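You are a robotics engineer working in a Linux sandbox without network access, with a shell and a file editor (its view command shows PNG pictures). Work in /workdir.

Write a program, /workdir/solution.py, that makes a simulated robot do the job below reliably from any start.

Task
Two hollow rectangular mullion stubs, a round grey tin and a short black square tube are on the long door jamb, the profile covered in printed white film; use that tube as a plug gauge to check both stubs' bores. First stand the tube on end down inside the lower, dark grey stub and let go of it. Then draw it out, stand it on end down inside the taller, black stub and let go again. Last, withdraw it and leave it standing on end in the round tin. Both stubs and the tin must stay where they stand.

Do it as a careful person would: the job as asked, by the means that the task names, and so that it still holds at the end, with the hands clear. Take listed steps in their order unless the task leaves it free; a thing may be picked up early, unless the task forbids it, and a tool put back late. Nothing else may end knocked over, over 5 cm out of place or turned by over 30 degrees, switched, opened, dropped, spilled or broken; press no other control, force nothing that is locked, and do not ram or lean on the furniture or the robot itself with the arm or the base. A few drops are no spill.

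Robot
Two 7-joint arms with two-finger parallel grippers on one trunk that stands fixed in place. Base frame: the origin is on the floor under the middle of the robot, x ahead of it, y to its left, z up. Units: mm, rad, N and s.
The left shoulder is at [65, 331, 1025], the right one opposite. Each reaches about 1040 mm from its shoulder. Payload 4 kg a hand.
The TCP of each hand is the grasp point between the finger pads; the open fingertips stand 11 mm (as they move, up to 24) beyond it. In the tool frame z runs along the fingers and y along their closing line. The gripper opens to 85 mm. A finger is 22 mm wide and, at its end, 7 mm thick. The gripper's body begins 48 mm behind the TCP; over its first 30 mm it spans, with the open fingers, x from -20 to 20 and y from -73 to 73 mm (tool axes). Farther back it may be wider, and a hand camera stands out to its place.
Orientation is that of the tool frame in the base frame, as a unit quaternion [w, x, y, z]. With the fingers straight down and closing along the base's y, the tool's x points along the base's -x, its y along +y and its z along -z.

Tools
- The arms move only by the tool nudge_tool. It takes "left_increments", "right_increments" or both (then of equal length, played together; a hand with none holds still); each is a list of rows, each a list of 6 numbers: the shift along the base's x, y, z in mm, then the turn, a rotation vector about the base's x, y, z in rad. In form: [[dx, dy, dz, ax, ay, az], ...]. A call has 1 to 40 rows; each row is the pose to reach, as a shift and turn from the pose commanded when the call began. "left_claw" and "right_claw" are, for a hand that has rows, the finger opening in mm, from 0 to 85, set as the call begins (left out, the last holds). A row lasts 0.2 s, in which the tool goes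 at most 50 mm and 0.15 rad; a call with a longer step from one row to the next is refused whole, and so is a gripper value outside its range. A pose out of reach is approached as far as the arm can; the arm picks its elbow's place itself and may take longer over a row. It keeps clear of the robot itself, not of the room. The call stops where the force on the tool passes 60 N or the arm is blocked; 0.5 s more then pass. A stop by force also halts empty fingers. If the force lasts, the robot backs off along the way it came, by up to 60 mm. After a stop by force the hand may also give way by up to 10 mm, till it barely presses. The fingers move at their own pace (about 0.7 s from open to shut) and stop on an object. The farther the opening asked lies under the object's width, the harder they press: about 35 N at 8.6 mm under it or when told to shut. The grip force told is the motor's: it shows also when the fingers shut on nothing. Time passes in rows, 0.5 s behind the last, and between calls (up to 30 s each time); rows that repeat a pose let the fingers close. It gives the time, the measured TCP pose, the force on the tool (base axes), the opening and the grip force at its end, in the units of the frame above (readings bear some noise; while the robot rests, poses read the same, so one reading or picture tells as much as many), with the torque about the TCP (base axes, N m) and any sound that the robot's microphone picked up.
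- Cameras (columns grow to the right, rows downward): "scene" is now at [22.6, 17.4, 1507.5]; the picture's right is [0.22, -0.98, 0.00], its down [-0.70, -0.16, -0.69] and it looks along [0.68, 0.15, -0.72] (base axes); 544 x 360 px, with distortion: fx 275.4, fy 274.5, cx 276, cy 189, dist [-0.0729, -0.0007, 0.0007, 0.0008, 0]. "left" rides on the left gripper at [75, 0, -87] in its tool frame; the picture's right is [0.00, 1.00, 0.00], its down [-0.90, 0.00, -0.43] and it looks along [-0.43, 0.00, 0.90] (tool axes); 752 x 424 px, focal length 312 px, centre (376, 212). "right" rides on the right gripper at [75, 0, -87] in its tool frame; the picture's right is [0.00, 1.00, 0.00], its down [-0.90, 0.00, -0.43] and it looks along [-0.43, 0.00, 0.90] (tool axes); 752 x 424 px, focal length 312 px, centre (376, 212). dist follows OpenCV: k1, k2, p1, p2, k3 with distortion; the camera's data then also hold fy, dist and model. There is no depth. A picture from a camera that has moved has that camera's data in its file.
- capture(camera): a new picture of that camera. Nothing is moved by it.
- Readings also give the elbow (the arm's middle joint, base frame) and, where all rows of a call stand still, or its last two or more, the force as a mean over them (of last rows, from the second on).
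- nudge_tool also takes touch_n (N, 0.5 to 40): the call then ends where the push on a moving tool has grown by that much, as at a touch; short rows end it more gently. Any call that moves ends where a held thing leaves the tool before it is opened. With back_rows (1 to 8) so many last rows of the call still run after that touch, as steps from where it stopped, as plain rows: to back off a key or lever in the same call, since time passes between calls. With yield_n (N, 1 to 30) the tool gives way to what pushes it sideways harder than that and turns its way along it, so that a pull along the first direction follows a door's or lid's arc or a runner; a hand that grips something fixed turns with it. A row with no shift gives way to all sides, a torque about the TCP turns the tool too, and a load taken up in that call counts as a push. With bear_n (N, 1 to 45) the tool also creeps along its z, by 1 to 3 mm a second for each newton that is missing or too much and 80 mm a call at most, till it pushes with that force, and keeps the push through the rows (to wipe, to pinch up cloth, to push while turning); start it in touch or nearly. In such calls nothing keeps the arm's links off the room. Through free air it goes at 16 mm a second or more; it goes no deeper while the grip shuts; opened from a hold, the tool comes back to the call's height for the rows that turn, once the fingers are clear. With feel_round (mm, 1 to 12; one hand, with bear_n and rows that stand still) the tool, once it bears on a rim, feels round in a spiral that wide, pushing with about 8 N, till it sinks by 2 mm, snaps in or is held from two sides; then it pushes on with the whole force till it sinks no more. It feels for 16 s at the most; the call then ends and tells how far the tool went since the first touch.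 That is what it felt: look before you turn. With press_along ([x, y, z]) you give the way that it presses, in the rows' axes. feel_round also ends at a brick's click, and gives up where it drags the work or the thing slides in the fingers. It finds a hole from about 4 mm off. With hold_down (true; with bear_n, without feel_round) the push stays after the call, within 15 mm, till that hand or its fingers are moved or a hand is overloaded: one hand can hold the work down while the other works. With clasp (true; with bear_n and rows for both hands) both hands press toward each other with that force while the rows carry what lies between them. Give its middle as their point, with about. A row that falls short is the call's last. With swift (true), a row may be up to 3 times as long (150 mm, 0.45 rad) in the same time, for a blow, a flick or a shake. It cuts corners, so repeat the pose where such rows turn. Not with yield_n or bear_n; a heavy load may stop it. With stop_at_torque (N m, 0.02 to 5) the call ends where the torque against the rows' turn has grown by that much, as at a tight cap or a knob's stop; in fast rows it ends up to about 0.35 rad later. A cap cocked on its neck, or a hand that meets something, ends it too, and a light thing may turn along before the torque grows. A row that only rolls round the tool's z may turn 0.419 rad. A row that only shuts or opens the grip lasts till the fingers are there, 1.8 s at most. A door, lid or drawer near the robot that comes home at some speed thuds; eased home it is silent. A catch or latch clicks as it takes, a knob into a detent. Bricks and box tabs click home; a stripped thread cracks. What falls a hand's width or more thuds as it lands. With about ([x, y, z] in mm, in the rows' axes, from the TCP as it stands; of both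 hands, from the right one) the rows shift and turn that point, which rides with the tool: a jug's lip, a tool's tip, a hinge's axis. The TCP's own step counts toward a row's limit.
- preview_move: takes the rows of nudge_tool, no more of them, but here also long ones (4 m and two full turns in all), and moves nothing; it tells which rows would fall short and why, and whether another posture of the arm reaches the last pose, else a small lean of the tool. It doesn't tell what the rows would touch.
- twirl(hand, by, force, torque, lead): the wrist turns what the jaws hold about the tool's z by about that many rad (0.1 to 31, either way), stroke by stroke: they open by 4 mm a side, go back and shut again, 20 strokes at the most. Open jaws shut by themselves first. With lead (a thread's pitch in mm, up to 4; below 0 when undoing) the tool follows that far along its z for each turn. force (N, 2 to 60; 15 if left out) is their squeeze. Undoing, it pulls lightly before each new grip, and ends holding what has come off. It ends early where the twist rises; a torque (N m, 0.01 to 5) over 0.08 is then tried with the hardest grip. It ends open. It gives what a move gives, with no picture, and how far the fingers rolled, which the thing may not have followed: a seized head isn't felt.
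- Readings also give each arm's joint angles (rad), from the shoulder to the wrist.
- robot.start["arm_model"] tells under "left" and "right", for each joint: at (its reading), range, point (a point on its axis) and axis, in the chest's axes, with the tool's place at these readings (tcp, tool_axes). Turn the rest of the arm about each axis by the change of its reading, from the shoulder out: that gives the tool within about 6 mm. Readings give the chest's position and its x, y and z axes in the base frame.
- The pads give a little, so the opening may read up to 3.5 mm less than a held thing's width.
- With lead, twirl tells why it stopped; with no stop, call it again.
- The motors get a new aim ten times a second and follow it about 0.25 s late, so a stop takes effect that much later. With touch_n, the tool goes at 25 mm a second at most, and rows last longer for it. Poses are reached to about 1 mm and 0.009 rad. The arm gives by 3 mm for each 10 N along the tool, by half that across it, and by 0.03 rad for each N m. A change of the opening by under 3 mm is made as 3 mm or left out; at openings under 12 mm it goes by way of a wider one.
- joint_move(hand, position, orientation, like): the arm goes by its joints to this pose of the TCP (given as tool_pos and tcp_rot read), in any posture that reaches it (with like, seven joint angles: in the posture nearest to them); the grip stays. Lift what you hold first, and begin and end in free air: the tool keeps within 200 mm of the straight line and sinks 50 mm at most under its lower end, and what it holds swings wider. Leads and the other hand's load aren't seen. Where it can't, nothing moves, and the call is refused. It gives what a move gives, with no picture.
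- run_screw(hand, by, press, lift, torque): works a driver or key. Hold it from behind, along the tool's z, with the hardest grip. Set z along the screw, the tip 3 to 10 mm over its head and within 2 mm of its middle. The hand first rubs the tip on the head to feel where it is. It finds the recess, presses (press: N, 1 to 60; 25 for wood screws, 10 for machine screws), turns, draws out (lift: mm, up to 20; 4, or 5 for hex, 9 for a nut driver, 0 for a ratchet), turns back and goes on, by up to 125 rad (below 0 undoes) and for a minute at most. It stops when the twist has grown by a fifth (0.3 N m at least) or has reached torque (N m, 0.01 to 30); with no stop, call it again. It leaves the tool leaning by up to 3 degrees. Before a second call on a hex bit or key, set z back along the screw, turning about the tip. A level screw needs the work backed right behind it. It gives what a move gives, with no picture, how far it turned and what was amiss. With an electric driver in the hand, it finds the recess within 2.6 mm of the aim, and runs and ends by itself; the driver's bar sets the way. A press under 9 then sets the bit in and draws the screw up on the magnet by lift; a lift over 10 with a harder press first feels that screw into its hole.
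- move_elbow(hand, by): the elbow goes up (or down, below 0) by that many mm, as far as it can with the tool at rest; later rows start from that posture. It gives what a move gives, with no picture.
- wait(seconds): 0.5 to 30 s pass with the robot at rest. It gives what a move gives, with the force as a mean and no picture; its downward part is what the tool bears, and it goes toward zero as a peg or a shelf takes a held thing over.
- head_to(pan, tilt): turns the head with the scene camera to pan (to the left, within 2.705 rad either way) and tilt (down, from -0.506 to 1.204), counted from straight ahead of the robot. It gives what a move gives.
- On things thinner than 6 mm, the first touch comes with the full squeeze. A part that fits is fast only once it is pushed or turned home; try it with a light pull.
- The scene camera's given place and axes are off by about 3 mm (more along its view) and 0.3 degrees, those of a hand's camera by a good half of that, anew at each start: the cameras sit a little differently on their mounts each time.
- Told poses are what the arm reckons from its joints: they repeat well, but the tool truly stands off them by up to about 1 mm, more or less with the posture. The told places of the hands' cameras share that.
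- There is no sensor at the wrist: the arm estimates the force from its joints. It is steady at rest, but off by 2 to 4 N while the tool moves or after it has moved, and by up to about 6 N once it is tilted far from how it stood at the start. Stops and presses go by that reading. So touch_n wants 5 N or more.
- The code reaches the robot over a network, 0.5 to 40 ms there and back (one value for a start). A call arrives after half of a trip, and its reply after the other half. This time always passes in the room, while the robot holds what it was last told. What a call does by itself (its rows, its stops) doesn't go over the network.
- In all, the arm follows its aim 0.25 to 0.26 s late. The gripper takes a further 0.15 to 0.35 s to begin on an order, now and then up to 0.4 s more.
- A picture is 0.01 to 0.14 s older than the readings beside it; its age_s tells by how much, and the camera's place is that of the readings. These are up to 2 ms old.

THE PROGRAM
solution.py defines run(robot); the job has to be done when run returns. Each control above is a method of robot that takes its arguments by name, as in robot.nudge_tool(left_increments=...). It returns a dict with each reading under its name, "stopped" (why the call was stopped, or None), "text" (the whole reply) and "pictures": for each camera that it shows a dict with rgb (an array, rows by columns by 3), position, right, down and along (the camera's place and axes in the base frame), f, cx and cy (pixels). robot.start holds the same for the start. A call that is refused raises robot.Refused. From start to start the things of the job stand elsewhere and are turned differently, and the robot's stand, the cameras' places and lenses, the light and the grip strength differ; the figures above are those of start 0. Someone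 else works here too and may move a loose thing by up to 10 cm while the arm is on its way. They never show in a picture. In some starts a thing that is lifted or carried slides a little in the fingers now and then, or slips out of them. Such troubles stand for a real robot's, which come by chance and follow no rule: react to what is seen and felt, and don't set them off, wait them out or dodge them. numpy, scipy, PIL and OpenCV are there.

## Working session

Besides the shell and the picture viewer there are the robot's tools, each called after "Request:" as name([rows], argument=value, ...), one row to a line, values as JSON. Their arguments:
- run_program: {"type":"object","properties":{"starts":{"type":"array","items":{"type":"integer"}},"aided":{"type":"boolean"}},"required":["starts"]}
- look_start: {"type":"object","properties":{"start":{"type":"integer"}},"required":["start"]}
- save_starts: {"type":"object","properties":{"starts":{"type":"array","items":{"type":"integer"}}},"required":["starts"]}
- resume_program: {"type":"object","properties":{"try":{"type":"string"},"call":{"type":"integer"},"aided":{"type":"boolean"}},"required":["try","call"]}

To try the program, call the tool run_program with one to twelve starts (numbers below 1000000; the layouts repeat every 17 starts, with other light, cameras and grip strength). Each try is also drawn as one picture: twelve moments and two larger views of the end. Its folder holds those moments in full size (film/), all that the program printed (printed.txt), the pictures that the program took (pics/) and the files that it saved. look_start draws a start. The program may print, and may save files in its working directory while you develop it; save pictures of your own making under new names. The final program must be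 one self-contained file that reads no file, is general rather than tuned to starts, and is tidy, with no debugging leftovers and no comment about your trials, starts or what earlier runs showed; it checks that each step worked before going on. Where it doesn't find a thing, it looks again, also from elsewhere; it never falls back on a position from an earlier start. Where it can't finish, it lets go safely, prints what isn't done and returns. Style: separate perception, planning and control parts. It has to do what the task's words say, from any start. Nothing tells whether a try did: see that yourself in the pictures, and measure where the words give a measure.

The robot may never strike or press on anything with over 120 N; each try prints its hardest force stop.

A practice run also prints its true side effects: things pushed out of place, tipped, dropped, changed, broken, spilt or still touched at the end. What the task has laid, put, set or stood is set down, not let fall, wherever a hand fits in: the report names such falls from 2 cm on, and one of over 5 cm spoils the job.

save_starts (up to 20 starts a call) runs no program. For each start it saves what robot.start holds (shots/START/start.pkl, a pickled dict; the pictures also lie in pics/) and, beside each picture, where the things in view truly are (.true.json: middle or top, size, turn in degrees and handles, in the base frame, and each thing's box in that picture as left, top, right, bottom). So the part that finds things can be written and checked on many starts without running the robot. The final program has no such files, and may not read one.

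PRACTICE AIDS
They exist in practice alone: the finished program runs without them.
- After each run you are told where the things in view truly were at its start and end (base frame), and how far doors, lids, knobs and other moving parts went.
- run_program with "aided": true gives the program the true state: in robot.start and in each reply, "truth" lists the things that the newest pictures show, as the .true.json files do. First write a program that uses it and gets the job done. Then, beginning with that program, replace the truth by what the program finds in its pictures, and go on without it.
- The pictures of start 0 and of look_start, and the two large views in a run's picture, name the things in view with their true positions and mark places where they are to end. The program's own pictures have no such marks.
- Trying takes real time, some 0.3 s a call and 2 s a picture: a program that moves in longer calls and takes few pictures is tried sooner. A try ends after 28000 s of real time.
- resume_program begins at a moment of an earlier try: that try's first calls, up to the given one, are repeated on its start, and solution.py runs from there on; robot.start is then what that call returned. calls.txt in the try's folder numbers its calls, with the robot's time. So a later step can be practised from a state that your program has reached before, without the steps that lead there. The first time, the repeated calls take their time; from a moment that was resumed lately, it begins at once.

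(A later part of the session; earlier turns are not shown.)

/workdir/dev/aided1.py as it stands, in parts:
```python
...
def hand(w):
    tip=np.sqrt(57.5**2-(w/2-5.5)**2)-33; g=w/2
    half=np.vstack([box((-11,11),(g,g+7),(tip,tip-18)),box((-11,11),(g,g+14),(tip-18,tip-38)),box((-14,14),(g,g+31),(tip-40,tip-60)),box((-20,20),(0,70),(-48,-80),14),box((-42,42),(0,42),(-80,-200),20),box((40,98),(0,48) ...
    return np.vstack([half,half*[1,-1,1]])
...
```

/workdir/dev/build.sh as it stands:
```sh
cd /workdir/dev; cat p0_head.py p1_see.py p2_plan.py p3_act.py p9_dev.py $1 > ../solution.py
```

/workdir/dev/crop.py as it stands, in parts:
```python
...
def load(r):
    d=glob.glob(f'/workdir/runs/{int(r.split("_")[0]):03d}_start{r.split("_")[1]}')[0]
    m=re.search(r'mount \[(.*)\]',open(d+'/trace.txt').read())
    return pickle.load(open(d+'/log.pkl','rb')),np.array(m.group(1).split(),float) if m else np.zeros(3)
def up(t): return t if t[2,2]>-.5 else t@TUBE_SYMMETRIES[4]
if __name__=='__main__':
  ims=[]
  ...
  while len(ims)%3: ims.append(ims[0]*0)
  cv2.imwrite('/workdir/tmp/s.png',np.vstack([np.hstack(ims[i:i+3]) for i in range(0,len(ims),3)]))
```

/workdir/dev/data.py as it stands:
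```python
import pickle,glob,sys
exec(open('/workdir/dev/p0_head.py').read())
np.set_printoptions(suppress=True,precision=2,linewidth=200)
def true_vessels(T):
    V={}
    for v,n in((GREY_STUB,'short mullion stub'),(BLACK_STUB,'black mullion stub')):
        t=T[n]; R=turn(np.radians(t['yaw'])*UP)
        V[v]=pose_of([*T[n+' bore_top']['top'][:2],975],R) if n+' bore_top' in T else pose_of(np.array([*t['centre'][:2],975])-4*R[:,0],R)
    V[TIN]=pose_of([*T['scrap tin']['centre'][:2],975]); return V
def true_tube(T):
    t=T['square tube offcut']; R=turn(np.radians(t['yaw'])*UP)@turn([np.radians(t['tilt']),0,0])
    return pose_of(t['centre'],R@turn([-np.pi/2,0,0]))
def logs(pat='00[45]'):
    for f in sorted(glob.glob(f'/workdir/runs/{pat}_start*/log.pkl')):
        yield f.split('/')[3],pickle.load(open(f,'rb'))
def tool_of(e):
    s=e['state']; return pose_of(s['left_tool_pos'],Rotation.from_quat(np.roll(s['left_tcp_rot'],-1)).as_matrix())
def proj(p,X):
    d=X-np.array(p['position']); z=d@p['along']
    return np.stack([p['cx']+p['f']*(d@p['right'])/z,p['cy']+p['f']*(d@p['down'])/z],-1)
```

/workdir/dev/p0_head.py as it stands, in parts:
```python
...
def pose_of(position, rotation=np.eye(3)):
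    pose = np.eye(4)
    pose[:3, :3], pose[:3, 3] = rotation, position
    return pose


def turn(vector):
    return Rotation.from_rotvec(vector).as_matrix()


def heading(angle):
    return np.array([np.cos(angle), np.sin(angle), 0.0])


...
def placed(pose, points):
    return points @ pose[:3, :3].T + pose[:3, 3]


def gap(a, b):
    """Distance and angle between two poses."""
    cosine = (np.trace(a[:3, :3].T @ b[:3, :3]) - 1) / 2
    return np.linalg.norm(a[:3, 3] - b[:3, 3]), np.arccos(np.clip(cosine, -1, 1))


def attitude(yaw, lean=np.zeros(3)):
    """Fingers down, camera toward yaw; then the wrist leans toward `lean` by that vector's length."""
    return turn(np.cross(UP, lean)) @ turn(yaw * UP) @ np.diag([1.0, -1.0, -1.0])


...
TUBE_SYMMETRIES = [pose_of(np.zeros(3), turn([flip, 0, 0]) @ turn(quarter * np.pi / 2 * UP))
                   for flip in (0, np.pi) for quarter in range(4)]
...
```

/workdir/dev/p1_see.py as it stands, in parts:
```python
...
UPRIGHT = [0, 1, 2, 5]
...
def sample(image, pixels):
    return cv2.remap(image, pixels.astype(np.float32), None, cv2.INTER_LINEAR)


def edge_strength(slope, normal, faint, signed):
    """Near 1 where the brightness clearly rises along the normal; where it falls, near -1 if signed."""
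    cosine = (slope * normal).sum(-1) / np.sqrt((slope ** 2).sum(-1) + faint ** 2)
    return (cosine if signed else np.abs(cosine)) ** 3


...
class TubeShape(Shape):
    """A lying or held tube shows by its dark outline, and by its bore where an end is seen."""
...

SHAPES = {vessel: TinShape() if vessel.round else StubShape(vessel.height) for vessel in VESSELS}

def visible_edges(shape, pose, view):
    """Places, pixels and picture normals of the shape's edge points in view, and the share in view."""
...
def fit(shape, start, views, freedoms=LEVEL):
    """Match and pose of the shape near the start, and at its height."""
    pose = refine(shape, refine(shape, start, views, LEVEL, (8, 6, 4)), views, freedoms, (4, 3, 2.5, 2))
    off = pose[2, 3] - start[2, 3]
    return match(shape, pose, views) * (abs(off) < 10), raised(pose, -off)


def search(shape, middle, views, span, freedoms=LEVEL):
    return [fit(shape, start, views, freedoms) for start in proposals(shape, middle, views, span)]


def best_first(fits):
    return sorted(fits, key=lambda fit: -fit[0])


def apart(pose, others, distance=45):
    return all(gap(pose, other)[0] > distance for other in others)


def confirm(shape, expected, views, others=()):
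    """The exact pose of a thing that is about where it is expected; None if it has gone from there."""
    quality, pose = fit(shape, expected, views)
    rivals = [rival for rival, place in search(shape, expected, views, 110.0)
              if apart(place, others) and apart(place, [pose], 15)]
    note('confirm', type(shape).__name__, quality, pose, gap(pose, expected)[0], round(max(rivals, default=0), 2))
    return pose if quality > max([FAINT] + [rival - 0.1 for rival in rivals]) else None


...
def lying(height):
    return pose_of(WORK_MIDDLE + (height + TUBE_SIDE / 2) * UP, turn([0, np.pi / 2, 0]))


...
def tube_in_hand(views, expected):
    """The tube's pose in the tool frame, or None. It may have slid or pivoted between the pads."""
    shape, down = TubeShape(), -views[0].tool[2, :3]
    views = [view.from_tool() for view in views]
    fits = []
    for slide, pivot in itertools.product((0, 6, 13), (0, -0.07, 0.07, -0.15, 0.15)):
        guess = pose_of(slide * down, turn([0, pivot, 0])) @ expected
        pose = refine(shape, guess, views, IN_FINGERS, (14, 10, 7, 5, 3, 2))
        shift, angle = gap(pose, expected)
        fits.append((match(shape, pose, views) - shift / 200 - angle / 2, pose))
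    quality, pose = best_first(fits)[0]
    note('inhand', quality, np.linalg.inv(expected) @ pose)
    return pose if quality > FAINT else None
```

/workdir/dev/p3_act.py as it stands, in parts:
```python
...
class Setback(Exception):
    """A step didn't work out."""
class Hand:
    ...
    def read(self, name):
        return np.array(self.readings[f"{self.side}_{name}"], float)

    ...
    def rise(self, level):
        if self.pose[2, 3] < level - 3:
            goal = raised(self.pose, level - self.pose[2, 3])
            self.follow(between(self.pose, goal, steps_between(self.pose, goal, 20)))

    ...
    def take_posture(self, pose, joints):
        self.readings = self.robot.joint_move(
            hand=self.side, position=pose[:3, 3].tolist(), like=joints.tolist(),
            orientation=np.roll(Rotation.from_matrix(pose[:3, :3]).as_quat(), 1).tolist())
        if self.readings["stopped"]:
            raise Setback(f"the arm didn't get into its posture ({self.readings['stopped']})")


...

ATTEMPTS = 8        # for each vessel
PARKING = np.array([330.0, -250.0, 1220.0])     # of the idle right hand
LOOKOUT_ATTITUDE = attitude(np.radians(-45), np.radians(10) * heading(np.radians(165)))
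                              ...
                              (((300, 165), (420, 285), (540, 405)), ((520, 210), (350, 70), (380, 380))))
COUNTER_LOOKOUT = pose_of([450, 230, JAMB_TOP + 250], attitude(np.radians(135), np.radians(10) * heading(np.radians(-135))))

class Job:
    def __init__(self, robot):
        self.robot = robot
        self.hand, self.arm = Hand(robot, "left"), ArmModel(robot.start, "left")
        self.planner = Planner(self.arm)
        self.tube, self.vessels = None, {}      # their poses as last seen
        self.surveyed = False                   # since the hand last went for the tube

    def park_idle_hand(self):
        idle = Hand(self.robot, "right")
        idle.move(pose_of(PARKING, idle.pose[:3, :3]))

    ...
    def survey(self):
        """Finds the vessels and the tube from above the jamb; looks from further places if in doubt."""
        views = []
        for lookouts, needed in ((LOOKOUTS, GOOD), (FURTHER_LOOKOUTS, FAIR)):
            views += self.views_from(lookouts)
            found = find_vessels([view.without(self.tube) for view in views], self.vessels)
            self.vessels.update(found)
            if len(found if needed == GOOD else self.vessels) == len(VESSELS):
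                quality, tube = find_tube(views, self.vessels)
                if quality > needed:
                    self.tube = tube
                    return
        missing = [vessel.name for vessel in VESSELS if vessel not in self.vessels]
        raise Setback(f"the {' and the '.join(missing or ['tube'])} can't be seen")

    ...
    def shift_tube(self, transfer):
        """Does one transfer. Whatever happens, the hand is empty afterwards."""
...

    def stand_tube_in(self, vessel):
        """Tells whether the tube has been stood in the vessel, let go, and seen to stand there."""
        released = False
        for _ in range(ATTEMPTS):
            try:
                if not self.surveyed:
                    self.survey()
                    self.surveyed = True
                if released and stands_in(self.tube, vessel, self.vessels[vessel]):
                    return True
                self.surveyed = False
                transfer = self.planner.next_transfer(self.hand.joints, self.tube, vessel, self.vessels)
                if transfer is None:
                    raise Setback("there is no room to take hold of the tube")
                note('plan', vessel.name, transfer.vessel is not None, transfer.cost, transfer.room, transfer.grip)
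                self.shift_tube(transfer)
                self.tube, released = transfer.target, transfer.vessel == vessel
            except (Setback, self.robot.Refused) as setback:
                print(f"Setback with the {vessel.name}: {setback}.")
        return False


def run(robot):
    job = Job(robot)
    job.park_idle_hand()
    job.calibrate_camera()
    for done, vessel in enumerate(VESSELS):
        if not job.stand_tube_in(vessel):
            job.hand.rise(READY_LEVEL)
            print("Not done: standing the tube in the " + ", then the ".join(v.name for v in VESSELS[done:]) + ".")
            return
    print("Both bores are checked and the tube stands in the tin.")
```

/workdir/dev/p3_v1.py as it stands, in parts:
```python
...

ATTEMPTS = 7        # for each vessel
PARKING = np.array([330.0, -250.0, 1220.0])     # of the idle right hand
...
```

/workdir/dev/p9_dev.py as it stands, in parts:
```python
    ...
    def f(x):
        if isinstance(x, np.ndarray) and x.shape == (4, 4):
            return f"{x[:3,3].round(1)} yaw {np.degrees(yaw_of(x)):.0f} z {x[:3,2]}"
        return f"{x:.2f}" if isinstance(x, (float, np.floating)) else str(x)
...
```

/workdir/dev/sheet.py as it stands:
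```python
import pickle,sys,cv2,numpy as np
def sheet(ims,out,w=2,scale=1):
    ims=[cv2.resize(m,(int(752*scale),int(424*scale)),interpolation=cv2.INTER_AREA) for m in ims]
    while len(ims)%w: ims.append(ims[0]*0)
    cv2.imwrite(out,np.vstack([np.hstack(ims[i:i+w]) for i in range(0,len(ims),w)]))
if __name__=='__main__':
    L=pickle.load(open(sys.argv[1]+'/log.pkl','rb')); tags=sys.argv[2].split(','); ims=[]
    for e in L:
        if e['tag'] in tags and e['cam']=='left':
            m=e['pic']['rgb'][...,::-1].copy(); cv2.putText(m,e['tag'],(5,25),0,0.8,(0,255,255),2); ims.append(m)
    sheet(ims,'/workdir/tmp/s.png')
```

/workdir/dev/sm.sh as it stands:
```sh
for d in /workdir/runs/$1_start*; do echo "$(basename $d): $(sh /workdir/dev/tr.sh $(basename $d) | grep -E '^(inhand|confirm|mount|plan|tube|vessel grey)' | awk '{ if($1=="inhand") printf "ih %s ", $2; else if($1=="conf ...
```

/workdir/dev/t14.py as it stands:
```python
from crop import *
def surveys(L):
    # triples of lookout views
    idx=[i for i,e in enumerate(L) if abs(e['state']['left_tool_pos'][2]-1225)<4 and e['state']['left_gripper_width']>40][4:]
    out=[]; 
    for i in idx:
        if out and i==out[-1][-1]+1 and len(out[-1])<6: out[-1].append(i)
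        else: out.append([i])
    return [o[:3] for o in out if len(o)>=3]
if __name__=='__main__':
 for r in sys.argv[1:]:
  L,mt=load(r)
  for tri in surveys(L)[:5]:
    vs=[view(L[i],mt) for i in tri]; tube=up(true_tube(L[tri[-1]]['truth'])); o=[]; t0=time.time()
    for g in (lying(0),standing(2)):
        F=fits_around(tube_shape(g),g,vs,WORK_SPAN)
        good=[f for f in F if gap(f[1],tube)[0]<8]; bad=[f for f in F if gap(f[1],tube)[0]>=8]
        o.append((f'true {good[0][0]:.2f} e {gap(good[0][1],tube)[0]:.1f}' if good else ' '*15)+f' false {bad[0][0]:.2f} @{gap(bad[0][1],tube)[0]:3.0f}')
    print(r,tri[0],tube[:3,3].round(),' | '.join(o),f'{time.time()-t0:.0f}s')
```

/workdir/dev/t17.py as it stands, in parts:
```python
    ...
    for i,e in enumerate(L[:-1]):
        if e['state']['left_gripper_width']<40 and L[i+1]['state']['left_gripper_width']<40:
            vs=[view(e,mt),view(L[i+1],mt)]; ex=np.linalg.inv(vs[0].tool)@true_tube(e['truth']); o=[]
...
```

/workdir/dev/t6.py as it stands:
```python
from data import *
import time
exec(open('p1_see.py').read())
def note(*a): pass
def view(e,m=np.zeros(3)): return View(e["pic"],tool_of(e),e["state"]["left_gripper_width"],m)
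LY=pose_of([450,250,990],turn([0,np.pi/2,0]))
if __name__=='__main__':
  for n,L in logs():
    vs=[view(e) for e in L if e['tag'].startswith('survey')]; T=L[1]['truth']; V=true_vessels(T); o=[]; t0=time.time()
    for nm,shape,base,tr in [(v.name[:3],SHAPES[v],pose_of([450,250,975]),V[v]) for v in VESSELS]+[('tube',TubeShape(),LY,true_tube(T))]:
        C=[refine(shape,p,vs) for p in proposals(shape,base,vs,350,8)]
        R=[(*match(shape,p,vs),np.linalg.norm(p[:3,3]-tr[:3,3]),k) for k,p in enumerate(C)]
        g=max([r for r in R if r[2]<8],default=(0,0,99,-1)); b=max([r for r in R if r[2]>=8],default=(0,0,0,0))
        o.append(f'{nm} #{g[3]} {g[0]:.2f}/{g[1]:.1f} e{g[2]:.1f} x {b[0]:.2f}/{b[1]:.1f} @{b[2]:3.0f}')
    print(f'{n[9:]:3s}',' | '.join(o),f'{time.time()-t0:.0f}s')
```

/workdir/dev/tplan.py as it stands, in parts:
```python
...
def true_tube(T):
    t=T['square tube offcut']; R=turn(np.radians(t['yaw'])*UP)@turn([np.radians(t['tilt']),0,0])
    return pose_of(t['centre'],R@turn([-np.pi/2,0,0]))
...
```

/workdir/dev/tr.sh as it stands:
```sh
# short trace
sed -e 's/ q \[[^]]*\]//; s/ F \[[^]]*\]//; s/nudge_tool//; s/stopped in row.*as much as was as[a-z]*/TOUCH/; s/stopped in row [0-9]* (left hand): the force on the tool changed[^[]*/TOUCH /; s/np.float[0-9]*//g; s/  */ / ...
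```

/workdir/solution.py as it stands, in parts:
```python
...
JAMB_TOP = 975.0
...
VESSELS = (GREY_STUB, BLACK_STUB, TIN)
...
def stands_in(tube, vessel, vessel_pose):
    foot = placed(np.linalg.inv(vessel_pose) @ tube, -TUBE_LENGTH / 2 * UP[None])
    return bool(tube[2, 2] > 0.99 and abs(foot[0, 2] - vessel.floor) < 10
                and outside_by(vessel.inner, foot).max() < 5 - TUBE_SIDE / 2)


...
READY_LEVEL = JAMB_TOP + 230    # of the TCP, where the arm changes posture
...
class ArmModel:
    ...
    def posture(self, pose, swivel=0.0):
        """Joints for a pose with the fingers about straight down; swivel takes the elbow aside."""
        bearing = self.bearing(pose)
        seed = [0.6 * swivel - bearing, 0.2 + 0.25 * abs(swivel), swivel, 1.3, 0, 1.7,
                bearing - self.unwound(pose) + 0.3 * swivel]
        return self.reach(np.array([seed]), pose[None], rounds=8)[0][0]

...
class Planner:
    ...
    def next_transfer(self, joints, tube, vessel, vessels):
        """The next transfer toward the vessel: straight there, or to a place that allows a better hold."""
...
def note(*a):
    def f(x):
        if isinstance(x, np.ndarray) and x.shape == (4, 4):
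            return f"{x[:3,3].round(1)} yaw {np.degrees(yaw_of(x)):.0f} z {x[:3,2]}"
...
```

```bash
cd /workdir/dev; sh sm.sh 009; sh tr.sh 009_start1021 | sed -n 14,50p | cut -c1-120 | grep -v '^#[0-9]* [0-9]'; sh tr.sh 009_start1025 | grep -v -E '^(vessel|tube)' | sed -n 18,60p | cut -c1-110
```

```text
009_start1020: g.39 mount [-1.93 -1.33 .24] g.57 ly .77 | TubeS .43/.30 ih .80 StubS .68/.27 g.71 st .62 | TubeT .61/.31 ih .56 StubS .58/.30 g.63 st .65 | TubeT .62/.34 ih .41 TinSh .53/.24 g.65 st .65 
009_start1021: g.58 mount [ .9 -.11 -3.24] g.58 ly .78 | TubeS .44/.56 g.61 ly .80 | TubeS .72/.36 ih .69 StubS .55/.38 g.67 st .62 | TubeT .61/.35 ih .38 StubS .56/.27 g.63 st .65 | TubeT .61/.37 ih .38 TinSh .53/.22 g.63 st .65 
009_start1022: g.52 mount [-.63 -.23 -3.51] g.55 ly .74 | TubeS .53/.42 ih .71 StubS .59/.30 g.60 st .65 | TubeT .62/.32 ih .47 StubS .57/.29 g.59 st .65 | TubeT .61/.39 ih .57 TinSh .53/.27 g.60 st .65 
009_start1023: g.44 mount [ .32 1.09 -1.55] g.43 ly .56 | TubeS .70/.39 ih .69 g.49 ly .57 | TubeS .54/.41 ih .70 StubS .47/.23 g.55 st .63 | TubeT .60/.38 ih .39 StubS .48/.27 g.49 st .62 | TubeT .59/.36 ih .67 TinSh .54/.22 g.49 st .62 
009_start1024: g.51 mount [-.15 -1.52 -.78] g.58 ly .64 | TubeS .70/.53 ih .74 g.63 ly .68 | TubeS .46/.36 ih .77 StubS .63/.30 g.72 st .62 | TubeT .61/.32 ih .42 StubS .60/.29 g.66 st .64 | TubeT .61/.38 ih .47 TinSh .52/.28 g.65 st .65 
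009_start1025: g.35 mount [-1.1 -1.56 -2.11] g.54 ly .69 | TubeS .44/.39 ih .68 StubS .57/.39 g.70 st .61 | TubeT .61/.27 ih .50 StubS .47/.22 g.63 st .64 | TubeT .61/.36 ih .27 TinSh .55/.27 g.60 st .65 
009_start1026: g.50 mount [ 1.31 .17 -1.19] g.54 ly .60 | TubeS .48/.43 ih .76 StubS .61/.24 g.67 st .61 | TubeT .60/.35 ih .58 StubS .54/.29 g.59 st .64 | TubeT .60/.33 ih .66 TinSh .50/.24 g.60 st .64 
009_start1027: g.52 mount [ 1.15 -.01 -1.37] g.53 ly .54 | TubeS .57/.45 ih .72 StubS .54/.39 g.65 st .63 | TubeT .61/.35 ih .45 StubS .57/.19 g.58 st .64 | TubeT .60/.33 ih .63 TinSh .47/.29 g.59 st .65 
#11 picture p4
#13 picture p5
#15 picture p6
vessel tin 0.70 [547.8 397.9 975. ] yaw 0 z [0. 0. 1.] [(0.38)]
vessel black stub 0.64 [336.3 182.9 975. ] yaw -100 z [0. 0. 1.] [(0.37)]
vessel grey stub 0.58 [252.7 111.1 975. ] yaw -44 z [0. 0. 1.] [(0.31)]
tube standing_fits 0.27 [ 234.3 115.5 1050. ] yaw 44 z [0. 0. 1.] [(0.2)]
tube lying_fits 0.78 [439.2 312.6 990. ] yaw 101 z [-0.19 0.98 0. ] [(0.42)]
plan grey stub True 2.15 0.12 [11.8 0. 50. ] yaw 0 z [-0.57 0. -0.82]
#19 picture p7
confirm TubeShape 0.44 [438.9 315. 990. ] yaw -108 z [-0.2 0.98 0. ] 2.36 0.56
#23 picture p8
#25 picture p9
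#27 picture p10
vessel tin 0.72 [548.3 398.7 975. ] yaw 0 z [0. 0. 1.] [(0.37)]
vessel black stub 0.69 [336.1 183.3 975. ] yaw -100 z [0. 0. 1.] [(0.34)]
vessel grey stub 0.61 [252.1 111.1 975. ] yaw -44 z [0. 0. 1.] [(0.32)]
tube standing_fits 0.23 [ 234.2 115.1 1050. ] yaw 45 z [0. 0. 1.] [(0.2)]
tube lying_fits 0.80 [439.3 313.2 990. ] yaw 101 z [-0.19 0.98 0. ] [(0.41)]
plan grey stub True 2.29 0.18 [13.7 0. 50. ] yaw 0 z [-0.71 0. -0.71]
#31 picture p11
confirm TubeShape 0.72 [438.7 311.3 990. ] yaw -50 z [ 0.19 -0.98 -0. ] 1.97 0.36
#16 51.00 {'left_claw': 58.0} [300.6, 166.0, 1226.2] w 58.50 0.10 
#17 54.00 joint_move [460.7, 307.6, 1204.9] w 58.50 0.10 
#18 56.10 [459.9, 306.1, 1090.3] w 58.50 0.00 
#19 picture p7
confirm TubeShape 0.44 [471.9 275.4 990. ] yaw -99 z [-0.34 0.94 0. ] 1.25 0.39
#20 57.00 [460.4, 308.7, 1089.6] w 58.50 0.00 
#21 61.90 {'touch_n': 10} [459.7, 308.6, 1003.4] w 58.50 0.00 
#22 63.20 {'left_claw': 0} [459.7, 308.9, 1003.4] w 29.90 22.60 
#23 65.10 [459.4, 308.3, 1094.2] w 29.90 22.70 
#24 71.40 [259.9, 178.9, 1175.1] w 29.90 23.30 
#25 picture p8
#26 72.10 [260.2, 179.2, 1174.8] w 29.90 22.70 
#27 74.00 [277.4, 83.9, 1174.9] w 29.90 23.00 
#28 picture p9
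inhand 0.68 [-1. 1.3 -1. ] yaw 0 z [0.03 0. 1. ]
confirm StubShape 0.57 [286.7 74.3 975. ] yaw -44 z [0. 0. 1.] 1.23 0.39
#29 75.20 [277.4, 85.4, 1176.9] w 29.90 23.00 
#30 76.10 [278.4, 85.0, 1151.1] w 29.90 22.80 
#31 80.30 {'touch_n': 6} TOUCH [277.9, 83.8, 1087.9] w 29.90 22.90 
#32 81.40 {'left_claw': 58.0} [277.9, 83.8, 1087.9] w 58.50 0.10 
#33 82.90 [278.3, 84.0, 1168.1] w 58.50 0.00 
#34 83.80 [277.8, 84.8, 1205.0] w 58.50 0.00 
#35 92.60 joint_move [300.2, 164.8, 1225.1] w 58.50 0.00 
#36 picture p10
#37 94.90 [419.1, 284.6, 1224.8] w 58.50 0.10 
#38 picture p11
#39 96.40 [540.6, 406.0, 1225.1] w 58.50 0.10 
#40 picture p12
plan black stub True 0.17 0.25 [ 0. 0. 42.] yaw 0 z [ 0. 0. -1.]
#41 100.90 {'left_claw': 58.0} [540.4, 405.4, 1224.9] w 58.50 0.00 
#42 104.30 joint_move [288.6, 73.0, 1205.4] w 58.50 0.00 
#43 105.20 [288.2, 75.1, 1166.3] w 58.50 0.10 
#44 picture p13
confirm TubeTopShape 0.61 [ 288.8 72.8 1050. ] yaw -134 z [0. 0. 1.] 1.14 0.27
#45 106.00 [289.5, 72.2, 1167.5] w 58.50 0.10 
#46 110.30 {'touch_n': 10} [288.4, 73.2, 1091.5] w 58.50 0.00 
#47 111.60 {'left_claw': 0} [288.6, 73.4, 1091.8] w 30.80 22.50 
#48 113.50 [288.6, 73.2, 1181.8] w 30.80 22.30 
#49 115.60 [387.7, 97.9, 1182.2] w 30.80 22.70 
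#50 picture p14
#51 116.30 [387.3, 97.9, 1182.3] w 30.80 22.80 
#52 118.00 [372.4, 151.0, 1182.2] w 30.80 22.80 
#53 picture p15
```

View /workdir/runs/009_start1023/film.png

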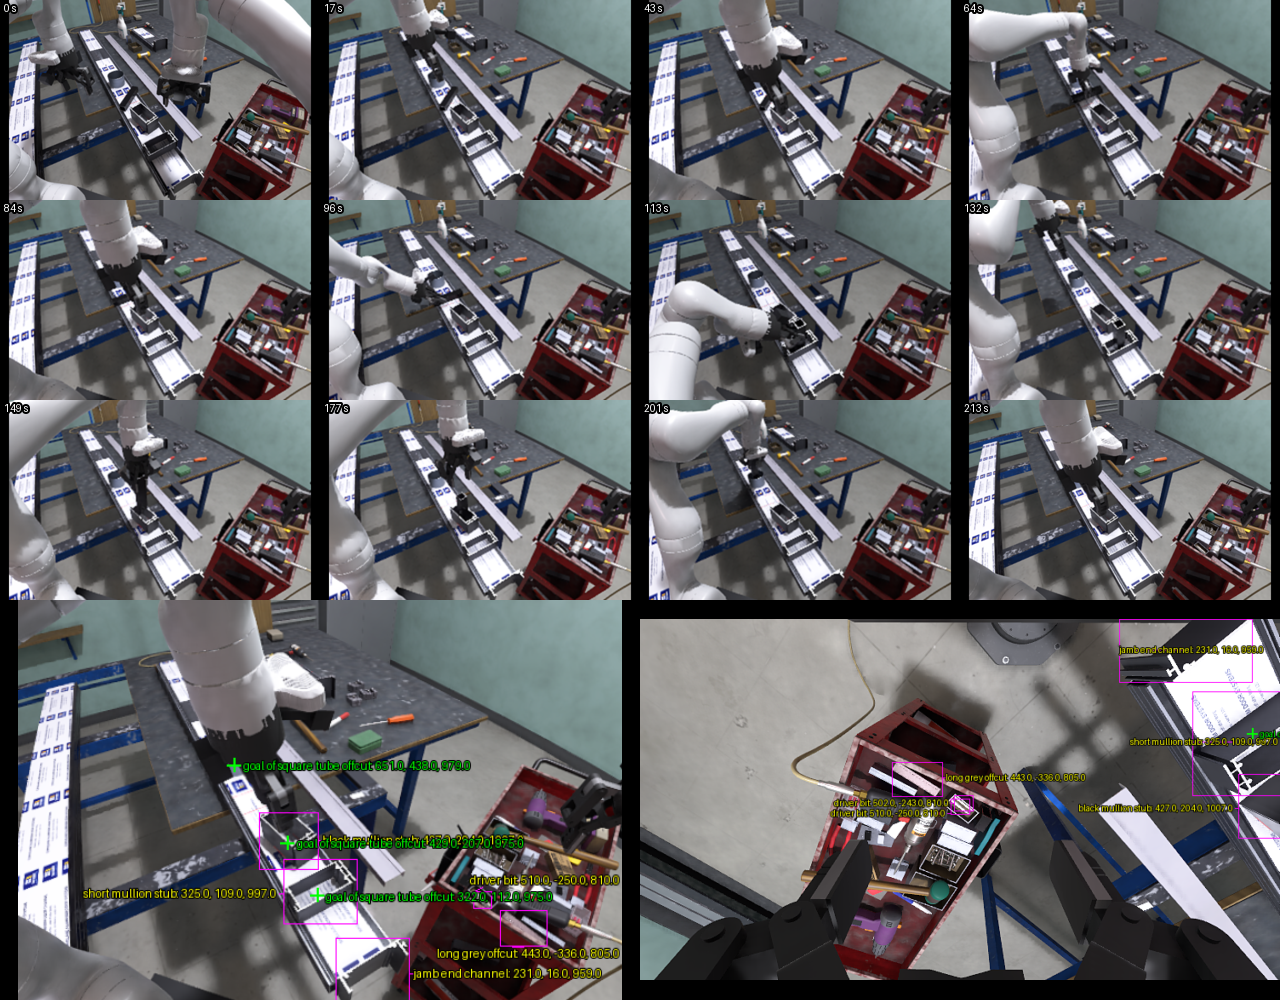

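```bash
cd /workdir/dev; sh tr.sh 009_start1025 | grep -B8 'inhand 0.27' | cut -c1-100; cat > full2.py <<'E'
from crop import *
from sheet import sheet
def draw(e,vw,items,txt):
    m=(255*(e['pic']['rgb'][...,::-1]/255)**.75).astype(np.uint8); m[vw.clear<.5]=m[vw.clear<.5]//2+[60,0,0]
    for sh,tube,col in items:
        _,px,nr,share=visible_edges(sh,tube,vw)
        if share:
            st=edge_strength(sample(vw.slope,px[:,None]+np.array([-.5,.5])[:,None]*nr[:,None]),nr[:,None],sh.faint,sh.signed).max(1)
            for p,s in zip(px,st): cv2.circle(m,tuple(np.rint(p*8).astype(int)),12,col if s>.4 else (0,0,255) if s>-.3 else (255,0,255),-1,cv2.LINE_AA,3)
    cv2.putText(m,txt,(5,20),0,0.6,(0,255,255),2); return m
if __name__=='__main__':
  ims=[]
  for r in ('9_1021','9_1025'):
    L,mt=load(r); vs=[view(e,mt) for e in L[4:7]]; tube=best_first(search(TubeShape(),lying(0),vs,400,UPRIGHT))[0][1]
    v=view(L[7],mt); q,p=fit(TubeShape(),tube,[v]); rv=best_first(f for f in search(TubeShape(),tube,[v],110.) if gap(f[1],p)[0]>15)[0]
    ims.append(draw(L[7],v,[(TubeShape(),p,(0,255,0)),(TubeShape(),rv[1],(255,255,0))],f'{r} {q:.2f} {rv[0]:.2f}'))
  L,mt=load('9_1025'); i=[i for i,e in enumerate(L) if e['state']['left_gripper_width']<40][-2]
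  vs=[view(L[k],mt) for k in (i,i+1)]
  h=tube_in_hand(vs,np.linalg.inv(pose_of([0,0,42],attitude(0.0,np.radians(float(sys.argv[1]))*heading(0.0)))))
  for k,v in zip((i,i+1),vs): ims.append(draw(L[k],v,[(TubeShape(),v.tool@h,(0,255,0))],str(k)))
  sheet(ims,'/workdir/tmp/s.png')
E
sh tr.sh 009_start1025 | grep 'plan tin'; python3 full2.py $(sh tr.sh 009_start1025 | grep 'plan tin' | grep -q '0.21' && echo 12 || echo 0)
```

```text
#71 153.20 {'touch_n': 10} [372.7, 150.7, 1091.3] w 58.50 0.10 
#72 155.00 {'left_claw': 0} [372.7, 150.7, 1091.4] w 30.80 22.60 
#73 156.90 [372.5, 150.3, 1182.4] w 30.80 22.30 
#74 160.10 [527.6, 377.6, 1181.9] w 30.80 22.30 
#75 picture p20
#76 160.80 [527.2, 377.4, 1182.1] w 30.80 22.60 
#77 162.50 [582.5, 376.8, 1181.4] w 30.80 22.10 
#78 picture p21
inhand 0.27 [0.2 0.4 0.4] yaw 0 z [-0. 0. 1.]
plan tin True 0.39 0.09 [ 0. 0. 42.] yaw 0 z [ 0. 0. -1.]
```

View /workdir/tmp/s.png

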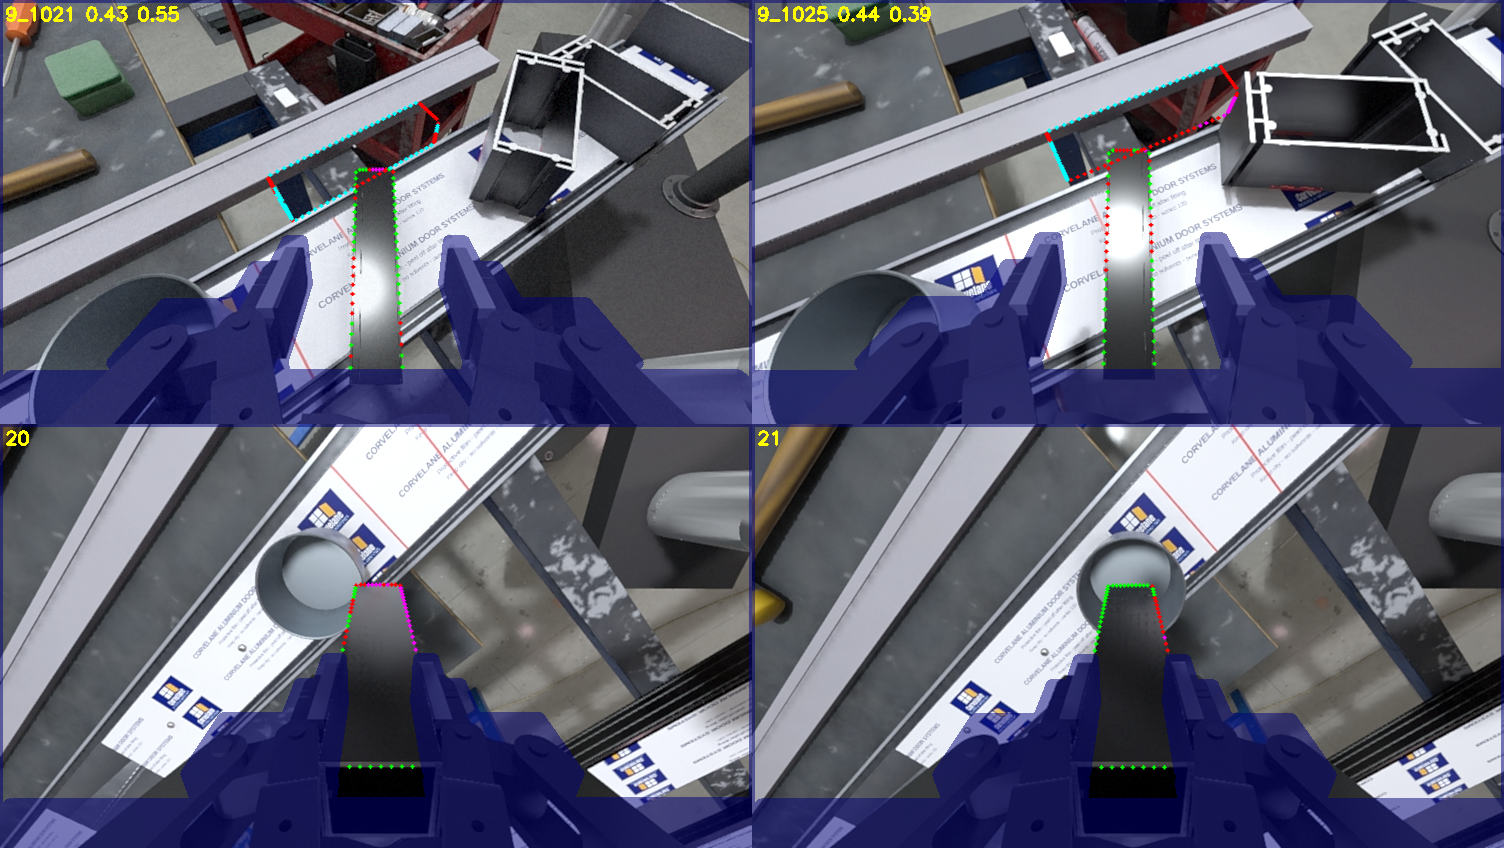

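```bash
cd /workdir/dev; python3 - <<'E'
s=open('p1_see.py').read()
def rep(a,b,n=1):
    global s
    assert s.count(a)==n,(s.count(a),a)
    s=s.replace(a,b)
rep('''    rivals = [rival for rival, place in search(shape, expected, views, 110.0)
              if apart(place, others) and apart(place, [pose], 15)]
''','''    # A long thing that was pushed along its length still matches in part, so the places in line are tried too.
    rivals = [rival for rival, place in search(shape, expected, views, 110.0)
              if apart(place, others) and apart(place, [pose], 15)
              and np.median(np.abs(placed(np.linalg.inv(pose), place[:3, 3]))) < 8]
''')
rep('''SHAPES = {''','''class HeldTubeShape(TubeShape):
    """The camera looks along the held tube's face, which then mirrors the jamb and may be the brighter side."""
    signed, glare = False, 0.0


SHAPES = {''')
rep('shape, down = TubeShape(),','shape, down = HeldTubeShape(),')
open('p1_see.py','w').write(s)
E
cat > t20.py <<'E'
from t14 import *
import t6
N=[]; t6.note=lambda *a: N.append(a)
rng=np.random.default_rng(0); R={0:[],1:[]}
for r in ('7_9','7_15','7_20','7_31','8_15','8_20','8_41','8_46','8_50','8_55'):
    L,mt=load(r)
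    for i,e in enumerate(L[:-1]):
        if e['state']['left_gripper_width']<40 and L[i+1]['state']['left_gripper_width']<40:
            vs=[view(e,mt),view(L[i+1],mt)]; ex=np.linalg.inv(vs[0].tool)@true_tube(e['truth'])
            ex=max((ex@s for s in TUBE_SYMMETRIES),key=lambda p:-p[2,2]*(abs(p[2,2])>.3)-p[0,0]*(abs(p[0,0])>.3)+p[0,2]+p[2,0]*-1)
            # snap into the finger plane
            ang=np.arctan2(ex[0,2],-ex[2,2]); ex=pose_of(ex[:3,3],attitude(0.0,ang*heading(0.0)).T if False else ex[:3,:3])
            for k,sg in enumerate((True,False)):
                HeldTubeShape.signed=sg; HeldTubeShape.glare=.5*sg
                for off in ((0,0,0),(3,-3,.03),(-3,4,-.04)):
                    g=pose_of([off[0],0,off[1]],turn([0,off[2],0]))@ex; N.clear(); p=tube_in_hand(vs,g)
                    if p is None: R[k].append((N[0][1],99,99,99)); continue
                    d=np.linalg.inv(ex)@p; sgn=np.sign((vs[0].tool@ex)[2,2]) or 1; foot=placed(d,np.array([0,0,-75*sgn]))-[0,0,-75*sgn]
                    R[k].append((N[0][1],np.hypot(*foot[:2]),abs(foot[2]),np.degrees(gap(p,ex)[1])))
for k in R:
    a=np.array(R[k]); print(len(a),'q',np.percentile(a[:,0],[0,5,50]),'foot',np.percentile(a[:,1],[50,90,100]),'z',np.percentile(a[:,2],[50,90,100]),'ang',np.percentile(a[:,3],[50,90,100]))
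E
python3 t20.py
```

```text
93 q [0.36 0.38 0.61] foot [1.31 2.39 6.88] z [0.81 2.36 3.84] ang [0.2  1.18 4.33]
93 q [0.42 0.44 0.63] foot [1.25 3.32 5.33] z [0.73 1.71 2.84] ang [0.35 1.06 4.06]
```

```bash
cd /workdir/dev; python3 - <<'E'
s=open('p3_act.py').read()
def rep(a,b,n=1):
    global s
    assert s.count(a)==n,(s.count(a),a)
    s=s.replace(a,b)
a=s.index('def run(robot):')
s=s[:a]+'''def run(robot):
    job, remaining = Job(robot), list(VESSELS)
    job.attempt(job.park_idle_hand)
    job.attempt(job.calibrate_camera)
    while remaining and job.stand_tube_in(remaining[0]):
        remaining.pop(0)
    job.attempt(job.withdraw)
    if remaining:
        print("Not done: standing the tube in the " + ", then the ".join(vessel.name for vessel in remaining) + ".")
    else:
        print("Both bores are checked and the tube stands in the tin.")
'''
a=s.index('    def stand_tube_in('); b=s.index('def run(')
s=s[:a]+'''    def advance(self, vessel):
        """Plans and does the next transfer toward the vessel."""
        self.surveyed = False
        transfer = self.planner.next_transfer(self.hand.joints, self.tube, vessel, self.vessels)
        if transfer is None:
            raise Setback("there is no room to take hold of the tube")
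        note('plan', vessel.name, transfer.vessel is not None, transfer.cost, transfer.room, transfer.grip)
        self.shift_tube(transfer)
        self.tube, self.let_go_in = transfer.target, transfer.vessel

    def stand_tube_in(self, vessel):
        """Tells whether the tube has been stood in the vessel, let go, and seen to stand there."""
        for attempts_left in range(ATTEMPTS, -1, -1):
            if self.surveyed or self.attempt(self.survey):
                if self.let_go_in == vessel and stands_in(self.tube, vessel, self.vessels[vessel]):
                    return True
                if attempts_left:
                    self.attempt(self.advance, vessel)
        return False

    def withdraw(self):
        self.hand.rise(READY_LEVEL)
        self.hand.take_posture(REST, self.arm.posture(REST))


'''+s[b:]
rep('''    def park_idle_hand(self):''','''    def attempt(self, step, *arguments):
        """Does a step, and tells whether it worked out."""
        try:
            step(*arguments)
        except (Setback, self.robot.Refused) as setback:
            print(f"Setback: {setback}.")
            return False
        return True

    def park_idle_hand(self):''')
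rep('''                    self.tube = tube
                    return''','''                    self.tube, self.surveyed = tube, True
                    return''')
rep('''# since the hand last went for the tube
''','''# since the hand last went for the tube
        self.let_go_in = None                   # the vessel in which the tube was last set down
''')
rep('ATTEMPTS = 8 ','ATTEMPTS = 7 ')
rep('COUNTER_LOOKOUT =','REST = pose_of([300, 480, JAMB_TOP + 250], LOOKOUT_ATTITUDE)\nCOUNTER_LOOKOUT =')
open('p3_act.py','w').write(s)
E
cat > f_drop.py <<'E'
import os, random
_F = {}
def fault(s, name, k):
    if not _F:
        random.seed(); _F.update(n=0, at=random.choice(AT), share=random.uniform(0.15, 0.9)); note('fault', _F, os.getcwd())
    if name == 'nudge_tool' and 'left_increments' in k and 'left_claw' not in k and 20 < s.last['left_gripper_width'] < 40 and len(k['left_increments']) > 3:
        _F['n'] += 1
        if _F['n'] == _F['at']:
            rows = k['left_increments']; rows = rows[:max(1, int(len(rows) * _F['share']))]
            r = s.r.nudge_tool(left_increments=rows); note('DROP at', r['left_tool_pos'])
            s.r.nudge_tool(left_increments=[[0] * 6] * 3, left_claw=42)
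            return dict(left_increments=[[0] * 6], left_claw=0)
    return k
AT = (1, 1, 2, 2, 4, 5, 7, 8)
E
sh build.sh f_drop.py; python3 -c "exec(open('/workdir/solution.py').read())"
```

```text
(no output)
```

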